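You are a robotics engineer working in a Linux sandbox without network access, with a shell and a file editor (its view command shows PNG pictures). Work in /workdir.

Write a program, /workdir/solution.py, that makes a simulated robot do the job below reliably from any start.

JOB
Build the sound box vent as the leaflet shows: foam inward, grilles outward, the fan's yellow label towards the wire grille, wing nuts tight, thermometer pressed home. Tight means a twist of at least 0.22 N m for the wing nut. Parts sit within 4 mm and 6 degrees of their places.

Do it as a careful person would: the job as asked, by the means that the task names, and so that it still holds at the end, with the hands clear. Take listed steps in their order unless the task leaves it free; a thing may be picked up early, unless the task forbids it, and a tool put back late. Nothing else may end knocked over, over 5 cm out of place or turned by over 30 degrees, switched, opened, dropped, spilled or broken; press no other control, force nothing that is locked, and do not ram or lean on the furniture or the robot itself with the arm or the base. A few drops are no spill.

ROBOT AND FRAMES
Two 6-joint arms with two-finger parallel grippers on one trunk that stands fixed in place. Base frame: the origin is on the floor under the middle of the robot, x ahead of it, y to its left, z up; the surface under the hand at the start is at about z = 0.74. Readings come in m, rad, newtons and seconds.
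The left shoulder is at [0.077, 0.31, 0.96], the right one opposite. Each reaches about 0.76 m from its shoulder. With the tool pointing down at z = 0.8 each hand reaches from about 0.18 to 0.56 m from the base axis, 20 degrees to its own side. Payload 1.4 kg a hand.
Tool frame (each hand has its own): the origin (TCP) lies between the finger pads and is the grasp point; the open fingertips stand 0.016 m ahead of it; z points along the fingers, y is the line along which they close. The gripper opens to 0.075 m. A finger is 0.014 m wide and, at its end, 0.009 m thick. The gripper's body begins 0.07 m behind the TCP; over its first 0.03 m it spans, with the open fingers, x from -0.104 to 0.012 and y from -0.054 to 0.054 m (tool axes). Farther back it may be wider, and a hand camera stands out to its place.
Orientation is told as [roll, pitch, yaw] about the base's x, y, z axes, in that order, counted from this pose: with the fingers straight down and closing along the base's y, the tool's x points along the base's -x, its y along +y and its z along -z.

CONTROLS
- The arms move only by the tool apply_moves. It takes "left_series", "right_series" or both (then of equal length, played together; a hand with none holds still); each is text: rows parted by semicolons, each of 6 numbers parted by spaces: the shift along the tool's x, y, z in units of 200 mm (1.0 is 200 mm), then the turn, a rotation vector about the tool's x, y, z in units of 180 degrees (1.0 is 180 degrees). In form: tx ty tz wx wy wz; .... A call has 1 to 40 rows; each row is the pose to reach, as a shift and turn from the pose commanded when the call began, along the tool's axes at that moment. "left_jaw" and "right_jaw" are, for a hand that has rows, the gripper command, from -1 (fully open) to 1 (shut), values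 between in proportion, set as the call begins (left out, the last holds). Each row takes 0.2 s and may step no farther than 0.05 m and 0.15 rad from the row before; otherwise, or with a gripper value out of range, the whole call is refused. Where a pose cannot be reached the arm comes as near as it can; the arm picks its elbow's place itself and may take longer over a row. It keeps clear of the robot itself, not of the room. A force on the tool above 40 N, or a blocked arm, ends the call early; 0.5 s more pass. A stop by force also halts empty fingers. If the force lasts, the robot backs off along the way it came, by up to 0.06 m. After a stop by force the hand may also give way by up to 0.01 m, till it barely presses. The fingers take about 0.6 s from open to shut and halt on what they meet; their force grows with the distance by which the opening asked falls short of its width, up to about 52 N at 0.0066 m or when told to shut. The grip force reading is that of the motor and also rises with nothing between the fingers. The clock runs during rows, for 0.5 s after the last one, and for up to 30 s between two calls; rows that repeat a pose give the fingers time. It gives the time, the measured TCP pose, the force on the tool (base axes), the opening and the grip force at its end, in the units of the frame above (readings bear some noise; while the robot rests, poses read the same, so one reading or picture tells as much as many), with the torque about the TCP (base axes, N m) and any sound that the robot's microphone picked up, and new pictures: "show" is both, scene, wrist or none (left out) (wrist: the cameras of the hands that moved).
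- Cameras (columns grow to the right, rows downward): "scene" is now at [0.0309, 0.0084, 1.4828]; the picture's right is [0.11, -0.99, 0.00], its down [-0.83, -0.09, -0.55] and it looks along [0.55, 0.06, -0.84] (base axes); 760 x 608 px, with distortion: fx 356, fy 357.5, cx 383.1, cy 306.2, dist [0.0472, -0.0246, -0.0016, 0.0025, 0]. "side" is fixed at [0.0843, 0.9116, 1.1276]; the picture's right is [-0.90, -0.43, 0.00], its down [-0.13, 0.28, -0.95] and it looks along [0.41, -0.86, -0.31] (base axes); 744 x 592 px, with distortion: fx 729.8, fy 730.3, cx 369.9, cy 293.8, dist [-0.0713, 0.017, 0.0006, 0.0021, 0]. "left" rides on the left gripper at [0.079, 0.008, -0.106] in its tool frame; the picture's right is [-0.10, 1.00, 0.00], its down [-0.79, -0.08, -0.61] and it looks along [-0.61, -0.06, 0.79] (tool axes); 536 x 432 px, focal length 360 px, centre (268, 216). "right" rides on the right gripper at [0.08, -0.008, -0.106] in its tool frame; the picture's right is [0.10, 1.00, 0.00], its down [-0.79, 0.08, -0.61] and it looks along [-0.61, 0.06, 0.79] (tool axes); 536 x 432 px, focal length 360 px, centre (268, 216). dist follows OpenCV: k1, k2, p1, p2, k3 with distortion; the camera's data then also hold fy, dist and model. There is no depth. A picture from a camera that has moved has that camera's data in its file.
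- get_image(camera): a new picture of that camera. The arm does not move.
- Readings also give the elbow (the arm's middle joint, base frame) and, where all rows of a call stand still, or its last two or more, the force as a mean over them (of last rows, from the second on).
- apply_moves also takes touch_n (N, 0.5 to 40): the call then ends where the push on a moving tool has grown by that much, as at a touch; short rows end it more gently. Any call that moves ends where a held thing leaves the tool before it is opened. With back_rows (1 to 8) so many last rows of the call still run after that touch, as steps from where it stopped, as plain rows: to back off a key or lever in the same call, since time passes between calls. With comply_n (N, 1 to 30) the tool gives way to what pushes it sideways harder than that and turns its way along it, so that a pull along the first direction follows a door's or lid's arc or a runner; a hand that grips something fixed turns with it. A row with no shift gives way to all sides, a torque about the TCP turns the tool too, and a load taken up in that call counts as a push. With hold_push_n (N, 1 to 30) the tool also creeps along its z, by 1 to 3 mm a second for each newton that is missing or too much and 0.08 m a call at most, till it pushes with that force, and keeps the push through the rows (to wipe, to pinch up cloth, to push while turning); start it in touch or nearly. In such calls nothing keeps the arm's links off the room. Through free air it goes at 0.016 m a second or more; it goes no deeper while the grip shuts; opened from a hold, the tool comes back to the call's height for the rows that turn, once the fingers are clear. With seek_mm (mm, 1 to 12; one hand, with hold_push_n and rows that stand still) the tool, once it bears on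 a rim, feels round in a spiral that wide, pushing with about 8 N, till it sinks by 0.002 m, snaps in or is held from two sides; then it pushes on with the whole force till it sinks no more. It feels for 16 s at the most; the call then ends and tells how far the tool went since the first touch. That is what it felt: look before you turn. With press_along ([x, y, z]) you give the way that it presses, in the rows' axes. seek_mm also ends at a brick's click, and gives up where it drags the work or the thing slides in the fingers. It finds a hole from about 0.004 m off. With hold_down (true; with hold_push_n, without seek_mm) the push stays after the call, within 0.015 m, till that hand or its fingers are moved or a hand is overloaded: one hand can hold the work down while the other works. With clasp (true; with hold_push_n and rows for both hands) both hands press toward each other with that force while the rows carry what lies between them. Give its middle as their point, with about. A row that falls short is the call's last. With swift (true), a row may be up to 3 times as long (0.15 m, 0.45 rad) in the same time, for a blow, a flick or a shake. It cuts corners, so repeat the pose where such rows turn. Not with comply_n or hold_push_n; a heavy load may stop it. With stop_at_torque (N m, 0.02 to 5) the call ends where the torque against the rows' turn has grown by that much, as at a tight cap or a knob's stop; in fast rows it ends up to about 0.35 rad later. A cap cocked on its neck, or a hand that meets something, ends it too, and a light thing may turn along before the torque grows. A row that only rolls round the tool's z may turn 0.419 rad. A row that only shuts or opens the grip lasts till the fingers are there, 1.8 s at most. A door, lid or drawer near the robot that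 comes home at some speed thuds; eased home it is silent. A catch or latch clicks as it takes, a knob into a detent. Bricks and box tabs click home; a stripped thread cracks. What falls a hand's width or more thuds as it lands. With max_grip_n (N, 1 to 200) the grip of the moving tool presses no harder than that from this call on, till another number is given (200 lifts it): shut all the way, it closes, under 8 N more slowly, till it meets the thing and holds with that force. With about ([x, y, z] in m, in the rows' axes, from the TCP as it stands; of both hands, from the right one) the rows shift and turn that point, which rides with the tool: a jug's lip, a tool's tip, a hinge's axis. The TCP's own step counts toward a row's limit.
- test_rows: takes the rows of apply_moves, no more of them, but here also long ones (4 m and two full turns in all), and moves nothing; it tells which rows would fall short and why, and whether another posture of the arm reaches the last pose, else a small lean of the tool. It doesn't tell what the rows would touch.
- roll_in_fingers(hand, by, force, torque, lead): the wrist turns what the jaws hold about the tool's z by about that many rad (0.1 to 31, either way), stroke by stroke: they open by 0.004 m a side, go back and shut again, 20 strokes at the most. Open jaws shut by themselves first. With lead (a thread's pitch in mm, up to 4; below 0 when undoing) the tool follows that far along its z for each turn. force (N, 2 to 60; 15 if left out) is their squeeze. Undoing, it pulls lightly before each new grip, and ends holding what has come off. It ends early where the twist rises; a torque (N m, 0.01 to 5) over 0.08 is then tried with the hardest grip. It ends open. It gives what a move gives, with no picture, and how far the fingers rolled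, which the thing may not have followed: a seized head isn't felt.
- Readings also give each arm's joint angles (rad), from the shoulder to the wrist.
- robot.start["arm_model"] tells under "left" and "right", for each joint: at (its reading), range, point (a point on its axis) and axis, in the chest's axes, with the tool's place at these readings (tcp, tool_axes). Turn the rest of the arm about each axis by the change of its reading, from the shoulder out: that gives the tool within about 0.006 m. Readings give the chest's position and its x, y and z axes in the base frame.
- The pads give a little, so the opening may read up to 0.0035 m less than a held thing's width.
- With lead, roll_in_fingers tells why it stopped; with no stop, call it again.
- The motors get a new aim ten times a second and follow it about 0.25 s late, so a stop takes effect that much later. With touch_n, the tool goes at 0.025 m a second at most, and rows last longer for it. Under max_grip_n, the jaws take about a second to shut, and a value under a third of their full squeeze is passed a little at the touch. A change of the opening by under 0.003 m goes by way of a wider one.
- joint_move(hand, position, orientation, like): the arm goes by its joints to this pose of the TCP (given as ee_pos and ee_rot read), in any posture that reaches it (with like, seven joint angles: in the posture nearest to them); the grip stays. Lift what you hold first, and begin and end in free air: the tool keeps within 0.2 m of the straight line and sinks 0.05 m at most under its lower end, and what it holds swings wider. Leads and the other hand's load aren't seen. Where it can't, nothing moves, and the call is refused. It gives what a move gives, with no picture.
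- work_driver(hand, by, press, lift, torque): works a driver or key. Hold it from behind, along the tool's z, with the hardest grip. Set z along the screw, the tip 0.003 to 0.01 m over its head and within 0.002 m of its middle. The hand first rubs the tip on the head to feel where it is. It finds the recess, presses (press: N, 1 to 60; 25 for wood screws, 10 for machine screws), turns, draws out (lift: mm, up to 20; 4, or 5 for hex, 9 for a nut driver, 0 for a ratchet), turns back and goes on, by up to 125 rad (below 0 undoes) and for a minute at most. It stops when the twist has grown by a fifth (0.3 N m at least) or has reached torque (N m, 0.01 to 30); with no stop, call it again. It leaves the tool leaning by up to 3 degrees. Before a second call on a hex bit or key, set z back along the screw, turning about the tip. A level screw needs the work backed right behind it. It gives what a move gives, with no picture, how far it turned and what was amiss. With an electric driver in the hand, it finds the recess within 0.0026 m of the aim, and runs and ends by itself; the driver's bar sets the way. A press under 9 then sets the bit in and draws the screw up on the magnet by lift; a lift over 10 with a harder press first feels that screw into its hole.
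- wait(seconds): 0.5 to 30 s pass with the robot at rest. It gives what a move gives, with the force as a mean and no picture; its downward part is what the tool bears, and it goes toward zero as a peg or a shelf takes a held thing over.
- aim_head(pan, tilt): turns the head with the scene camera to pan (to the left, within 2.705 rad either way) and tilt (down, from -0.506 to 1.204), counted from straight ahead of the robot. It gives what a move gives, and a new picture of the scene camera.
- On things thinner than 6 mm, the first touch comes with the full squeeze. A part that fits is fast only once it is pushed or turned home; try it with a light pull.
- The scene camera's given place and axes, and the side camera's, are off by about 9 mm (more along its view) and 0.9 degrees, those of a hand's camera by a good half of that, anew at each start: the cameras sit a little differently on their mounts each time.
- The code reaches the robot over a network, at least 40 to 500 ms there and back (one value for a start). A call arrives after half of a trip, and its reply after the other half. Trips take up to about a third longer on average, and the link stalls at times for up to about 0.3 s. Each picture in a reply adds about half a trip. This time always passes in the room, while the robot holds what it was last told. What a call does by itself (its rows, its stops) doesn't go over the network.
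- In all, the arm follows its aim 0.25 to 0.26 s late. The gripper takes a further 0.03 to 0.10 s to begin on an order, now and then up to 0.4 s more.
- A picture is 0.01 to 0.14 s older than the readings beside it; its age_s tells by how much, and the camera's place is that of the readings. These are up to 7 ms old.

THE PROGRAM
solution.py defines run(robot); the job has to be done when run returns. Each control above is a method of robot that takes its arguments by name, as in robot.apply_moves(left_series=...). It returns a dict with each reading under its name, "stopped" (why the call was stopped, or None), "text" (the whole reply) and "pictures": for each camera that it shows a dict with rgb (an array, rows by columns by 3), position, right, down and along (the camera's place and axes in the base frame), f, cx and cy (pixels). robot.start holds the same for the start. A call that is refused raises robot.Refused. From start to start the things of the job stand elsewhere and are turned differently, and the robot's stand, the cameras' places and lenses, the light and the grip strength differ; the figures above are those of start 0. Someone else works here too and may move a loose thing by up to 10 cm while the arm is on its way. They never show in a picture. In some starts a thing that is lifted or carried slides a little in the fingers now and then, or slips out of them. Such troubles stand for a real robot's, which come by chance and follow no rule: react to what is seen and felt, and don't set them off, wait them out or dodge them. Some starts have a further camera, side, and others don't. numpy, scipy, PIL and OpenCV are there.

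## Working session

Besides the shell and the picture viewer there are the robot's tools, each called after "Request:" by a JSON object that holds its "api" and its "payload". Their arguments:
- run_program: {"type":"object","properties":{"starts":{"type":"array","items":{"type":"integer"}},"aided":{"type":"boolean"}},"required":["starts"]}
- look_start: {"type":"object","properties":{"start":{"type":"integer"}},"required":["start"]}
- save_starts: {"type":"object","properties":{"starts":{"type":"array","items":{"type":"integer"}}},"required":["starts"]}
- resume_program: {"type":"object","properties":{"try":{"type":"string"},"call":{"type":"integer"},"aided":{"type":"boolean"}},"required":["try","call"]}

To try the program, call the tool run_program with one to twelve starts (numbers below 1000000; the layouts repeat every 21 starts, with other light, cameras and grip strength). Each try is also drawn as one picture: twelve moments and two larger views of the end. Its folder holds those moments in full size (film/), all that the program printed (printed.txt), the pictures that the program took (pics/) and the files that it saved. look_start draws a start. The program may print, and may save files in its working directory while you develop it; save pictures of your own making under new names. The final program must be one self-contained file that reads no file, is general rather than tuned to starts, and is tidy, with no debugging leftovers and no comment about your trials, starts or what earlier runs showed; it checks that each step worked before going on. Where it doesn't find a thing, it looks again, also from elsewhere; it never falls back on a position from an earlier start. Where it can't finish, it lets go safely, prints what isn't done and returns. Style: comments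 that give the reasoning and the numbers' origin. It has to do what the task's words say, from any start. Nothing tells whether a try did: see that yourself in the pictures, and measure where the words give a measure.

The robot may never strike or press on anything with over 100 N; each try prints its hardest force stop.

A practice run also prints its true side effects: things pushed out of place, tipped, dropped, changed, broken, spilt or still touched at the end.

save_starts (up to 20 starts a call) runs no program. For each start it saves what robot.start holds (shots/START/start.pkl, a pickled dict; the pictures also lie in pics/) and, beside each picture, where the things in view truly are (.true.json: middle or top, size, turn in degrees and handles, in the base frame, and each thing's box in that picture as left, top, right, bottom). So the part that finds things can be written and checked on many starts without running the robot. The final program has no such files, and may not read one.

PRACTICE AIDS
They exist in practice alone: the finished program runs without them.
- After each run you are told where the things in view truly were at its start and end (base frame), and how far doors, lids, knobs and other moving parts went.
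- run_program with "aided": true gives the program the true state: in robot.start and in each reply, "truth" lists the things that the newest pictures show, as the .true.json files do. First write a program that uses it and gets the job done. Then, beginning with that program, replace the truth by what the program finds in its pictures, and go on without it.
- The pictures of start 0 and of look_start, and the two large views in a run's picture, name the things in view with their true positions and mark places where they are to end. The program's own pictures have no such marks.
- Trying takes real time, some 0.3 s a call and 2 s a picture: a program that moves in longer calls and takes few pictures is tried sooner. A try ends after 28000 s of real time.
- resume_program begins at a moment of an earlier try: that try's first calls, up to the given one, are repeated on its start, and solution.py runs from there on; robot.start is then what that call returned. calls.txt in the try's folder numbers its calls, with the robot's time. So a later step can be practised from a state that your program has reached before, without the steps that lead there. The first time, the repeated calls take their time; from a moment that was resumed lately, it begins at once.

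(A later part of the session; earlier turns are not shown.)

View /workdir/tmp/a.png

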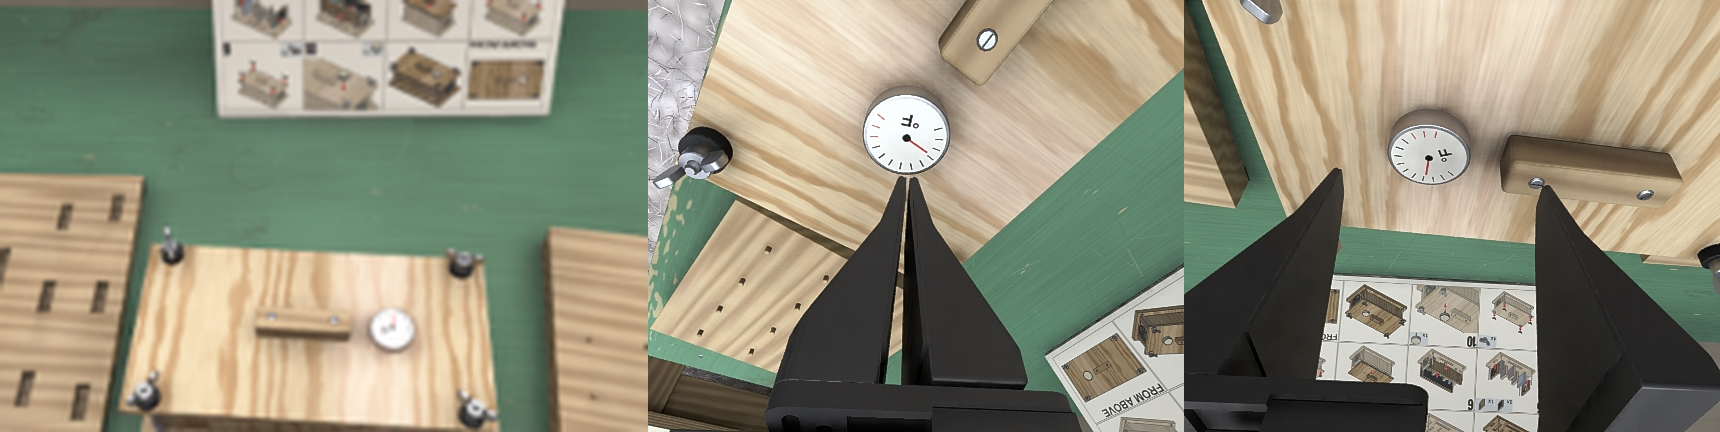

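```bash
cd /workdir; sed -n 191,373p runs/034_start246/out.txt | cut -c1-230
```

```text
== step 10 (0) call 201 cpu 117.31 t 481.20
   glance right 0.55 0.79 [-2.9 0.9 0.8] [-0.2 0.3 -0.1]
      @204
   inspect baffle (0.87 0.88) [-0.1 0.5 -1.1] [0.3 -0.1 -0.2]
   inspect baffle (0.93 0.93) [0.0 0.0 0.0] [0.1 0.0 0.0]
   inspect baffle (0.80 0.81) [0.2 -0.6 -0.9] [-0.4 -0.2 0.4]
   inspect fan (0.29 0.32) [-0.0 0.3 0.2] [-0.1 0.1 -0.8]
   inspect filter (0.61 0.63) [0.1 0.0 -0.6] [-0.2 -0.1 -0.2]
   inspect louvre (0.68 0.69) [-0.4 0.4 -0.5] [0.1 0.4 0.2]
   inspect grille (0.81 0.83) [-0.3 0.8 0.9] [1.0 0.1 0.3]
   glance left 0.63 0.69 [-1.3 -0.1 1.7] [0.2 -0.6 -0.2]
      @207
   inspect fan (0.36 0.35) [0.2 0.2 0.3] [0.4 -0.2 -0.4]
   glance right 0.63 0.67 [-0.9 0.6 0.1] [0.2 -0.0 0.3]
      @210
   inspect fan (0.49 0.49) [-0.2 0.1 -0.3] [0.5 0.2 -0.3]
  plan wall ((left [-60.0 2.2 73.0] [0.1 0.0 -1.0] floor323,-11,-91)) 3.00 2 0
   glance left 0.47 0.87 [-1.9 2.5 -1.3] [0.3 -0.8 0.0]
      @213
   confirm wall 1 0.81 13866.53 0.94 [0.1 0.3 -0.0] [-0.1 0.0 0.1]
   width 0.0161 0.0164 grip off [-1.0 0.3 -0.1] [-0.3 0.1 0.2]
   lifted 19.68 [-0.1 0.2 -3.3]
   glance left 0.51 0.67 [0.1 0.8 2.0] [-0.8 0.3 -0.1]
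      @221
   confirm wall 1 0.86 20318.00 0.95 [-0.1 -0.1 -0.5] [0.1 0.1 -0.0]
   glance left 0.49 0.52 [0.9 -1.8 1.5] [0.0 0.4 0.3]
      @229
   confirm wall 1 0.83 20267.28 0.97 [0.2 -0.0 -0.4] [0.0 -0.1 -0.0]
   aim [-2.6 1.1 -2.1] [0.2 0.2 0.4]
   aim [-1.3 1.5 0.2] [0.3 0.2 -0.1]
   aim [-1.0 0.9 -1.3] [0.2 0.1 -0.0]
   down 8.06 [2.5 0.6 10.3] [3.1 -2.2 0.0] [-0.3 -0.1 0.7]
   down 3.53 [0.2 -0.8 5.4] [3.7 -1.8 0.2] [-1.3 2.4 0.4]
   down -0.76 [0.4 0.3 1.4] [0.2 -2.1 -0.2] [-2.9 0.9 -0.4]
   down -0.35 [2.6 -1.1 0.5] [-0.5 -0.9 -0.3] [-2.9 4.4 0.7]
   glance left 0.48 0.66 [2.3 -0.7 -0.4] [0.2 0.7 -0.4]
      @242
   confirm wall 1 0.87 11711.86 0.93 [-0.0 -0.1 -0.2] [-0.0 -0.1 0.2]
   lies [-0.0 -0.1 -0.2] [-0.0 -0.1 0.2]
== step 11 (1) call 242 cpu 134.43 t 594.40
   glance right 0.61 0.77 [-1.4 -0.9 -1.8] [-0.3 0.2 0.1]
      @245
   inspect baffle (0.84 0.84) [0.1 0.4 -0.9] [0.2 -0.3 -0.3]
   inspect baffle (0.86 0.86) [-0.0 0.1 0.2] [0.1 -0.0 0.0]
   inspect baffle (0.80 0.81) [-0.3 -0.2 -0.7] [-0.2 0.3 0.2]
   inspect fan (0.37 0.38) [0.1 0.2 0.0] [-0.2 -0.2 0.0]
   inspect filter (0.29 0.30) [-0.1 -0.0 -0.1] [-0.2 0.2 0.3]
   inspect louvre (0 0) [0.0 0.0 0.0] [0.0 0.0 0.0]
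   inspect grille (0.80 0.80) [0.2 0.3 -0.5] [-0.0 -0.3 0.1]
   inspect wall (0.90 0.90) [0.0 -0.1 0.0] [-0.1 0.5 -0.0]
   glance right 0.59 0.79 [0.8 0.1 1.0] [0.2 0.3 -0.0]
      @247
   inspect fan (0 0) [0.0 0.0 0.0] [0.0 0.0 0.0]
   inspect filter (0.74 0.74) [-0.2 -0.2 0.0] [-0.0 0.1 -0.1]
   inspect louvre (0.87 0.85) [-0.1 0.0 -0.2] [-0.1 0.1 -0.1]
   glance right 0.59 0.74 [1.0 -1.0 -0.9] [-0.2 0.2 -0.2]
      @249
   inspect fan (0.47 0.48) [0.1 0.2 0.7] [0.1 0.4 -0.0]
  plan wall ((left [0.0 2.2 73.0] [0.1 0.0 -1.0] table420,350,100) (left [12.0 2.2 73.0] [-0.4 -0.0 -0.9] floor435,-13,89)) 7.26 3 0
   glance left 0.61 0.86 [-0.6 3.4 -1.8] [0.5 -0.3 -0.1]
      @252
   confirm wall 1 0.77 12860.61 0.95 [0.1 0.6 -0.0] [-0.3 0.0 0.1]
   width 0.016 0.0164 grip off [-3.0 0.0 -1.0] [-0.1 -0.3 -0.0]
   lifted 18.09 [0.6 0.6 -3.9]
   glance left 0.54 0.91 [-0.7 -1.1 -0.7] [0.8 0.9 -0.2]
      @261
   confirm wall 1 0.83 18886.63 0.96 [0.1 -0.0 -0.7] [-0.0 -0.0 0.0]
   down 0.36 [0.4 -0.3 0.4] [0.2 -0.0 -0.0] [-0.3 0.4 6.5]
   glance left 0.57 0.90 [-0.4 2.7 -0.4] [-0.5 0.1 0.1]
      @268
   confirm wall 1 0.85 12762.61 0.95 [3.0 3.8 0.1] [-0.1 -0.1 -0.2]
   lies [3.3 3.0 0.1] [-0.1 -0.1 -0.2]
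  plan wall ((left [0.0 2.2 73.0] [-0.4 -0.0 -0.9] floor435,-13,89)) 3.28 2 0
   glance left 0.51 0.75 [-1.8 -1.7 -0.7] [-0.4 -0.1 0.1]
      @270
   confirm wall 1 0.78 11063.46 0.97 [-4.0 -1.3 0.2] [-0.0 0.2 -0.0]
   width 0.0161 0.0164 grip off [0.0 2.1 -0.7] [-0.5 0.0 0.0]
   !! 278 stopped stopped in row 8 (left hand): the held thing left the tool; the commanded pose is now the measured one
  TROUBLE stopped in row 8 (left hand): the held thing left the tool; the commanded pose is now the measured one 278
   glance left 0.52 0.79 [2.5 -0.4 -1.2] [0.2 -0.1 -0.6]
      @283
   find wall False -0.09616 (0.46 7992.80 24053.84) (0.90 0.61 -0.25 -0.43 0.82 -0.73) 2235 [392.9 253.7 748.2] [-1.0 -0.2 0.0] 101.16
   find wall False 0.55 (0.80 170.19 2392.82) (-0.20 -0.13 0.28 0.15 1.55 0.33 1.40 -1.40) 20961 [406.6 -6.7 766.3] [1.0 -0.0 0.0] -90.82
   glance right 0.59 0.72 [-0.0 -0.2 -0.6] [-0.3 -0.0 0.1]
      @289
   find wall False 0.55 (0.75 -621.51 16498.97) (2.05 1.17 1.26 0.71 -0.16 -1.35) 4542 [414.7 -3.1 761.5] [1.0 -0.0 0.1] -90.70
   glance right 0.50 0.70 [-1.0 0.7 1.2] [-0.2 0.3 -0.0]
      @291
   find wall False 0.72 (0.74 325.47 20181.55) (1.97 0.56 0.11 0.81 2.22 -1.58) 6054 [416.9 -4.5 757.9] [-1.0 0.0 -0.0] 89.25
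   glance right 0.45 0.73 [-0.4 0.7 1.4] [-0.1 0.1 0.1]
      @293
   find wall False 0.45 (0.65 72.81 33406.37) (1.95 0.42 0.60 -1.38 0.14 -1.45) 4878 [415.1 -6.0 771.6] [1.0 -0.0 0.0] -91.11
   glance left 0.55 0.75 [1.0 -1.3 -2.2] [-0.3 -0.2 0.1]
      @296
   find wall False 0.06116 (0.48 10408.50 20812.13) (1.06 0.64 0.54 0.74 0.96 -1.69) 8570 [386.6 268.2 766.2] [-1.0 -0.2 -0.1] 101.04
   find wall False 0.25 (0.19 1683.06 2784.68) (0.55 -0.11 -0.13 0.14 0 -0.59 0 -0.83) 20601 [742.9 12.9 788.4] [-0.0 0.0 1.0] -82.10
   find wall False 0.25 (0.19 1666.26 2792.40) (0.75 -0.02 0.12 0.15 -0.59 0.03 -0.02 -0.60) 20890 [742.4 12.7 788.7] [-0.0 0.0 1.0] -82.08
   glance left 0.59 0.71 [0.7 -0.0 0.8] [-0.1 0.0 -0.1]
      @301
   find wall False -1.20 (0.26 -6212.18 18298.87) (-1.11 -0.59 -0.27 0.10 -1.34 -1.43) 5547 [512.5 -9.1 792.6] [-0.1 -0.0 1.0] -89.22
   glance left 0.51 0.70 [-0.1 -0.9 0.8] [-0.8 -0.4 0.5]
      @303
   find wall False -0.51 (0.33 4676.36 15416.74) (0.07 0.43 0.42 -0.47 0.49 -1.61) 5544 [385.3 258.7 762.7] [1.0 0.2 -0.2] -75.94
   glance left 0.50 0.77 [-0.6 2.2 -2.5] [-0.1 -0.2 -0.2]
      @305
   find wall False -0.55 (0.21 -9406.57 20029.08) (-0.30 -0.31 -0.26 -0.25 -0.85 -1.71) 5376 [655.3 203.4 803.0] [-0.1 0.1 1.0] -162.64
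   glance left 0.55 0.84 [1.1 -0.9 -1.1] [0.1 0.3 -0.5]
      @307
   find wall False -0.87 (0.0834 -9367.46 32758.19) (-0.57 -1.05 -1.56 -0.68 -0.87 -1.60) 3532 [462.6 404.8 809.0] [0.0 0.1 1.0] 3.77
   glance left 0.58 0.68 [0.4 -2.4 0.3] [-0.5 0.0 0.3]
      @309
   find wall False -1.13 (0.15 2253.43 14030.65) (-0.54 -0.54 0.09 0.17 -1.00 -0.56) 3194 [381.3 189.8 789.9] [0.3 0.1 1.0] -74.80
   glance left 0.54 0.65 [-1.9 -0.4 -1.9] [0.2 0.2 0.2]
      @311
   find wall False -0.47 (0.0999 -996.94 14400.11) (-0.39 -0.51 -0.17 -0.41 -1.42 -1.15) 10416 [750.6 88.2 784.7] [0.4 -0.0 0.9] -84.09
   glance left 0.53 0.70 [2.2 -0.3 0.7] [0.2 0.4 -0.3]
      @313
   find wall False -0.61 (0.19 -8867.26 21162.89) (-1.22 -1.31 -0.61 -1.33 -1.03 -2.29) 4536 [329.3 498.0 773.3] [0.9 0.2 0.4] -78.23
   glance left 0.46 0.95 [-1.2 -0.6 -0.3] [-0.0 0.0 -0.1]
      @315
   find wall False 0.23 (0.27 3452.62 18234.26) (-0.45 0.09 0.04 -0.68 0.23 -0.48) 840 [664.7 497.5 843.0] [0.3 0.5 -0.8] 164.60
   glance right 0.55 0.67 [-0.7 -1.1 -2.2] [0.5 -0.4 -0.4]
      @318
   find wall False -1.21 (0.17 -1594.80 4914.97) (0.09 -0.72 0.29 -0.71 -1.17 -0.11) 4203 [438.5 -18.0 782.4] [0.0 -0.1 1.0] 77.73
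   glance right 0.58 0.68 [-0.7 1.2 1.0] [0.3 -0.0 0.5]
      @320
   find wall False -2.17 (0.14 -9675.23 12833.07) (-1.68 -1.36 -1.24 -2.54 -1.17 -2.47) 2186 [272.7 13.5 779.3] [-0.7 -0.4 -0.6] 124.57
   glance right 0.49 0.68 [-3.4 -1.2 -2.3] [-0.1 -0.2 -0.4]
      @322
   find wall False 0.20 (0.28 1380.76 10360.84) (0.20 -0.05 -0.20 0.01 -0.65 -1.13) 6216 [746.7 7.1 787.2] [0.5 0.0 0.9] -90.98
   glance right 0.53 0.63 [0.7 0.9 -0.7] [-0.3 0.4 0.6]
      @324
   find wall False 0.24 (0.36 -4375.09 27221.16) (-0.93 0.24 -0.71 -0.47 -0.31 -2.14) 3024 [452.5 -318.4 810.5] [0.9 0.1 0.5] -86.25
   glance right 0.63 0.70 [1.0 -0.1 -0.9] [-0.2 0.2 0.2]
      @326
   find wall False -0.57 (0.43 -4125.63 20763.58) (0.09 0.18 0.43 -0.26 -0.48 -2.04) 3192 [393.4 -287.8 815.6] [0.7 0.0 0.7] -90.11
   glance right 0.37 0.93 [1.5 1.4 -1.6] [-0.3 0.1 -0.2]
      @328
   find wall False -1.11 (0.23 -31520.20 31151.18) (-0.81 -2.50 -1.48 -2.51 -1.81 -1.84) 1008 [528.2 -257.0 809.8] [0.1 -0.2 1.0] 131.89
   glance right 0.53 0.86 [2.6 1.8 -2.1] [-0.1 0.2 -0.1]
      @330
   find wall False -0.43 (0.54 -813.28 4130.56) (0.07 -0.56 -0.84 -0.81 -0.98 -2.05) 1512 [385.1 -398.5 764.3] [0.0 1.0 0.2] -0.53
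   glance right 0.62 0.92 [0.7 1.7 -0.6] [-0.2 0.1 0.0]
      @332
   find wall False -1.10 (0.08035 -4423.38 6454.88) (-0.80 -1.07 -1.74 -1.61 -1.82 -0.85) 1176 [291.2 -515.7 800.1] [0.1 0.1 1.0] -81.41
   glance right 0.54 0.95 [0.3 -0.3 -0.0] [0.0 0.0 0.0]
      @334
   find wall False 0.66 (0.36 4670.72 18221.70) (0.66 0.39 0.05 0.01 0.31 0.06) 840 [646.1 -523.7 806.3] [-0.1 0.6 0.8] -171.52
   glance right 0.62 0.95 [-0.5 1.4 -0.4] [-0.2 -0.0 0.3]
      @336
   find wall False -1.83 (0.01979 -10618.68 8178.54) (-1.33 -1.85 -2.53 -1.95 -1.48 -1.41) 841 [655.7 -533.1 805.6] [-0.8 0.2 0.6] 67.79
  TROUBLE the wall cannot be found 336
   find rack False 3.18 (0.73 28457.62 12182.62) (3.68 1.97 0.52 1.01) 241 [451.4 372.4 749.6] [0.0 -0.0 1.0] 1.95
   find tray False 3.29 (0.79 26093.41 11676.22) (3.79 2.99 2.00 2.18 2.21 2.99 2.17) 12769 [404.6 -322.8 758.8] [0.0 -0.0 1.0] 3.86
   find floor False 2.88 (0.68 31806.54 15517.44) (3.38 1.67 1.06 1.21 1.66) 10849 [380.2 -11.7 806.3] [0.0 0.0 1.0] -90.78
   find lid False 3.70 (0.88 15415.84 6632.98) (4.20 4.15 2.34 1.51 4.15) 11137 [597.1 15.7 754.1] [0.0 0.0 1.0] -89.60
   glance left 0.49 0.68 [1.0 -0.0 -1.5] [-0.2 0.0 0.1]
      @340
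   find wall False 0.41 (0.56 12540.25 20699.79) (0.61 0.12 1.27 1.41 1.41 -1.27) 3530 [377.3 229.2 747.8] [1.0 0.1 0.0] -81.77
   glance left 0.60 0.64 [-1.6 -0.7 -0.0] [0.1 -0.4 -0.5]
      @342
   find wall False 0.04122 (0.51 8222.51 38847.86) (0.88 1.04 0.10 0.37 0.34 -1.65) 3097 [386.3 252.6 748.1] [-1.0 -0.2 0.0] 100.61
   find wall False -0.02203 (0.14 1071.36 2550.31) (-0.12 0.28 -0.09 0.17 0.08 -0.46 -0.15 -0.99) 20241 [753.8 12.8 788.2] [0.0 -0.0 1.0] -89.02
   glance left 0.55 0.70 [1.4 -0.2 0.1] [-0.0 0.1 -0.2]
      @346
   find wall False 1.08 (0.58 5705.85 26372.32) (0.58 -0.48 0.29 -0.18 0.40 -1.57) 6218 [401.2 254.1 742.8] [-1.0 -0.2 0.0] 102.30
FAILED 11 ^^^^^^^^^
  File "solution.py", line 1940, in examine
    picture, saved = self.glance(arm, thing), self.world.save()
                     ~~~~~~~~~~~^^^^^^^^^^^^
  File "solution.py", line 1640, in glance
    picture = self.rig.picture(arm.name)
  File "solution.py", line 1023, in picture
    data = self.call("get_image", camera=camera)["pictures"][camera]
           ~~~~~~~~~^^^^^^^^^^^^^^^^^^^^^^^^^^^^
  File "solution.py", line 1016, in call
    reply = getattr(self.robot, control)(**arguments)
  File "solution.py", line 2620, in f
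    if s.t > s.cap: raise RuntimeError('step takes too long')
                    ^^^^^^^^^^^^^^^^^^^^^^^^^^^^^^^^^^^^^^^^^
RuntimeError: step takes too long

== end call 348 t 1025.70
```

View /workdir/runs/034_start246/film.png

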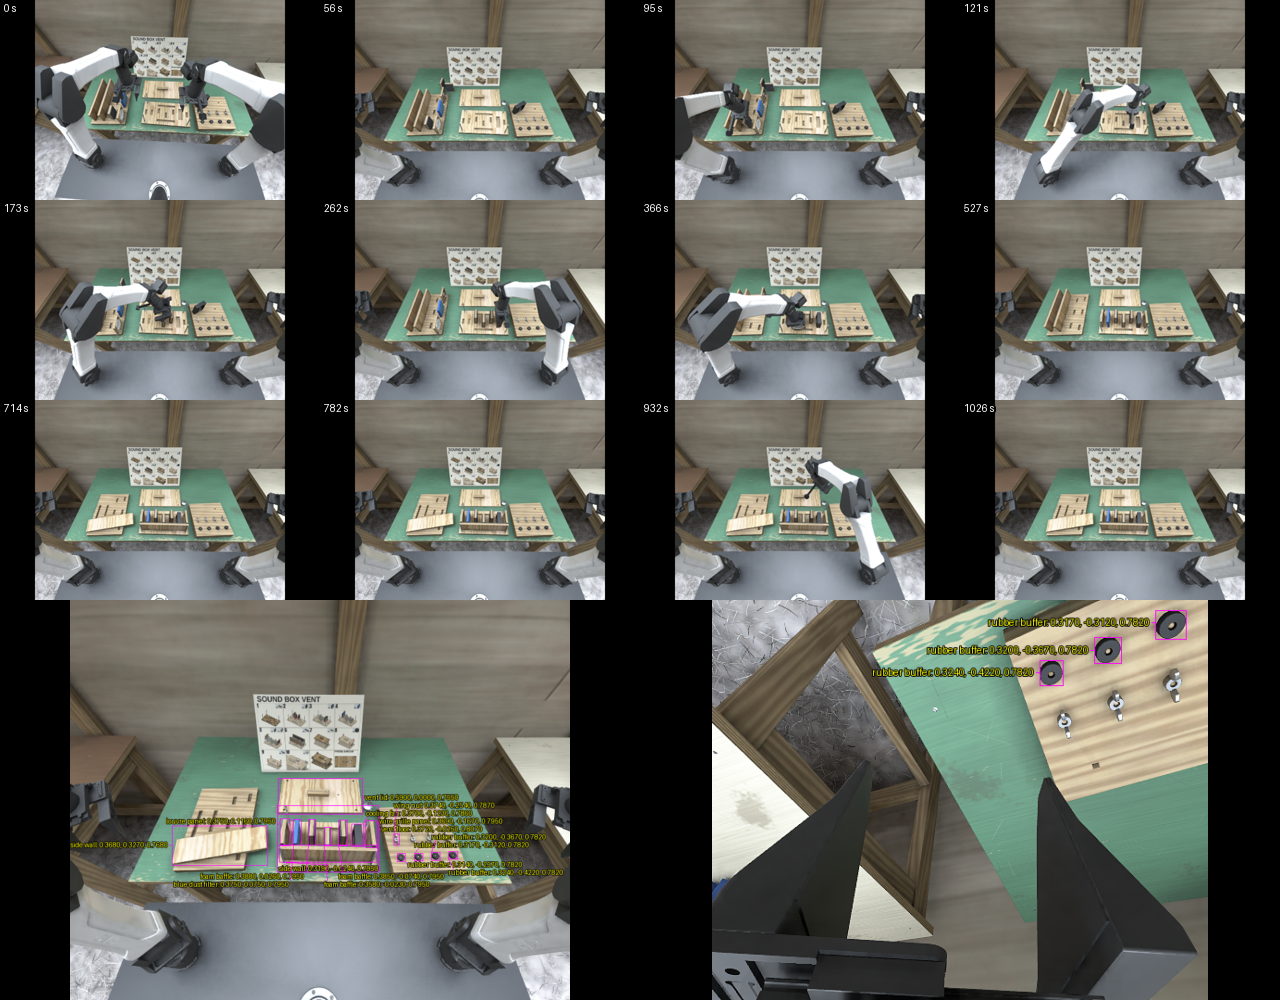

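```bash
cd /workdir; for d in runs/0*; do [ -f $d/out.txt ] || continue; n=$(grep -c "   width " $d/out.txt); echo "$d picks=$n"; awk '/^== step/{s=$0} /left the tool/ && /!!/{print "    ", s, "|", $0} /heard thud/{print "    ", s, "|", $0}' $d/out.txt | cut -c1-170; done; sed -n 270,282p runs/034_start246/calls.txt | cut -c1-260
```

```text
runs/007_start4 picks=0
runs/008_start42 picks=0
runs/008_start43 picks=0
runs/008_start44 picks=0
runs/008_start45 picks=0
runs/008_start46 picks=0
runs/008_start47 picks=0
runs/008_start48 picks=0
runs/008_start49 picks=0
runs/008_start50 picks=0
runs/008_start51 picks=0
runs/008_start52 picks=0
runs/009_start47 picks=3
runs/010_start42 picks=0
runs/010_start47 picks=0
runs/011_start47 picks=0
runs/012_start47 picks=1
runs/013_start49 picks=1
runs/014_start45 picks=0
runs/014_start49 picks=1
runs/015_start42 picks=0
runs/016_start24 picks=21
runs/016_start34 picks=9
     == step 5 (baffle 0) call 69 cpu 43.76 |    !! 79 stopped stopped in row 12 (left hand): the held thing left the tool; the commanded pose is now the measured one
runs/017_start24 picks=0
runs/018_start24 picks=4
runs/018_start34 picks=4
runs/019_start63 picks=0
runs/019_start64 picks=0
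runs/019_start65 picks=0
runs/019_start68 picks=0
runs/019_start70 picks=0
runs/019_start71 picks=0
runs/019_start76 picks=0
runs/019_start82 picks=0
runs/020_start45 picks=12
     == step 4 (1) call 50 cpu 73.09 t 151.60 |    !! 60 stopped stopped in row 8 (left hand): the held thing left the tool; the commanded pose is now the measured one
     == step 6 (0) call 226 cpu 155.36 t 567.60 |    !! 255 heard thud
     == step 7 (1) call 346 cpu 230.85 t 875.00 |    !! 449 heard thud
runs/020_start55 picks=2
runs/021_start85 picks=5
     == step 4 (baffle 1) call 64 cpu 75.84 t 179.30 |    !! 134 stopped stopped in row 9 (left hand): the held thing left the tool; the commanded pose is now the measure
runs/021_start87 picks=4
runs/022_start87 picks=13
runs/022_start98 picks=11
runs/023_start108 picks=23
runs/023_start119 picks=21
     == step 19 (2) call 1133 cpu 328.06 t 2250.90 |    !! 1207 heard thud
     == step 19 (2) call 1133 cpu 328.06 t 2250.90 |    !! 1219 heard thud, thud, thud
runs/024_start108 picks=3
runs/025_start133 picks=9
runs/025_start138 picks=2
runs/026_start156 picks=13
runs/026_start159 picks=1
     == step 2  call 14 cpu 44.02 t 78.60 |    !! 24 stopped stopped in row 6 (right hand): the held thing left the tool; the commanded pose is now the measured one
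runs/027_start148 picks=9
     == step 12  call 100 cpu 65.80 t 234.70 |    !! 113 stopped stopped in row 8 (left hand): the held thing left the tool; the commanded pose is now the measured one
runs/027_start159 picks=4
runs/028_start174 picks=5
     == step 12  call 27 cpu 50.56 t 84.40 |    !! 49 stopped stopped in row 8 (left hand): the held thing left the tool; the commanded pose is now the measured one
runs/028_start180 picks=1
runs/029_start199 picks=14
runs/029_start201 picks=13
runs/030_start216 picks=9
     == step 2  call 13 cpu 48.08 t 71.00 |    !! 22 stopped stopped in row 5 (left hand): the held thing left the tool; the commanded pose is now the measured one
runs/030_start220 picks=4
runs/031_start220 picks=0
runs/033_start234 picks=28
     == step 23 (1) call 894 cpu 355.81 t 2295.30 |    !! 921 stopped stopped in row 8 (left hand): the held thing left the tool; the commanded pose is now the measured o
runs/033_start239 picks=25
     == step 10 (0) call 281 cpu 144.29 t 672.50 |    !! 295 stopped stopped in row 7 (left hand): the held thing left the tool; the commanded pose is now the measured on
runs/034_start246 picks=11
     == step 11 (1) call 242 cpu 134.43 t 594.40 |    !! 278 stopped stopped in row 8 (left hand): the held thing left the tool; the commanded pose is now the measured on
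runs/034_start248 picks=33
270 684.0 s get_image
271 687.2 s apply_moves
272 688.4 s apply_moves
273 689.9 s apply_moves
274 691.0 s apply_moves
275 692.2 s apply_moves
276 693.5 s apply_moves
277 694.8 s apply_moves
278 697.2 s apply_moves
279 698.6 s apply_moves
280 699.8 s apply_moves
281 700.7 s joint_move
282 705.1 s apply_moves
```

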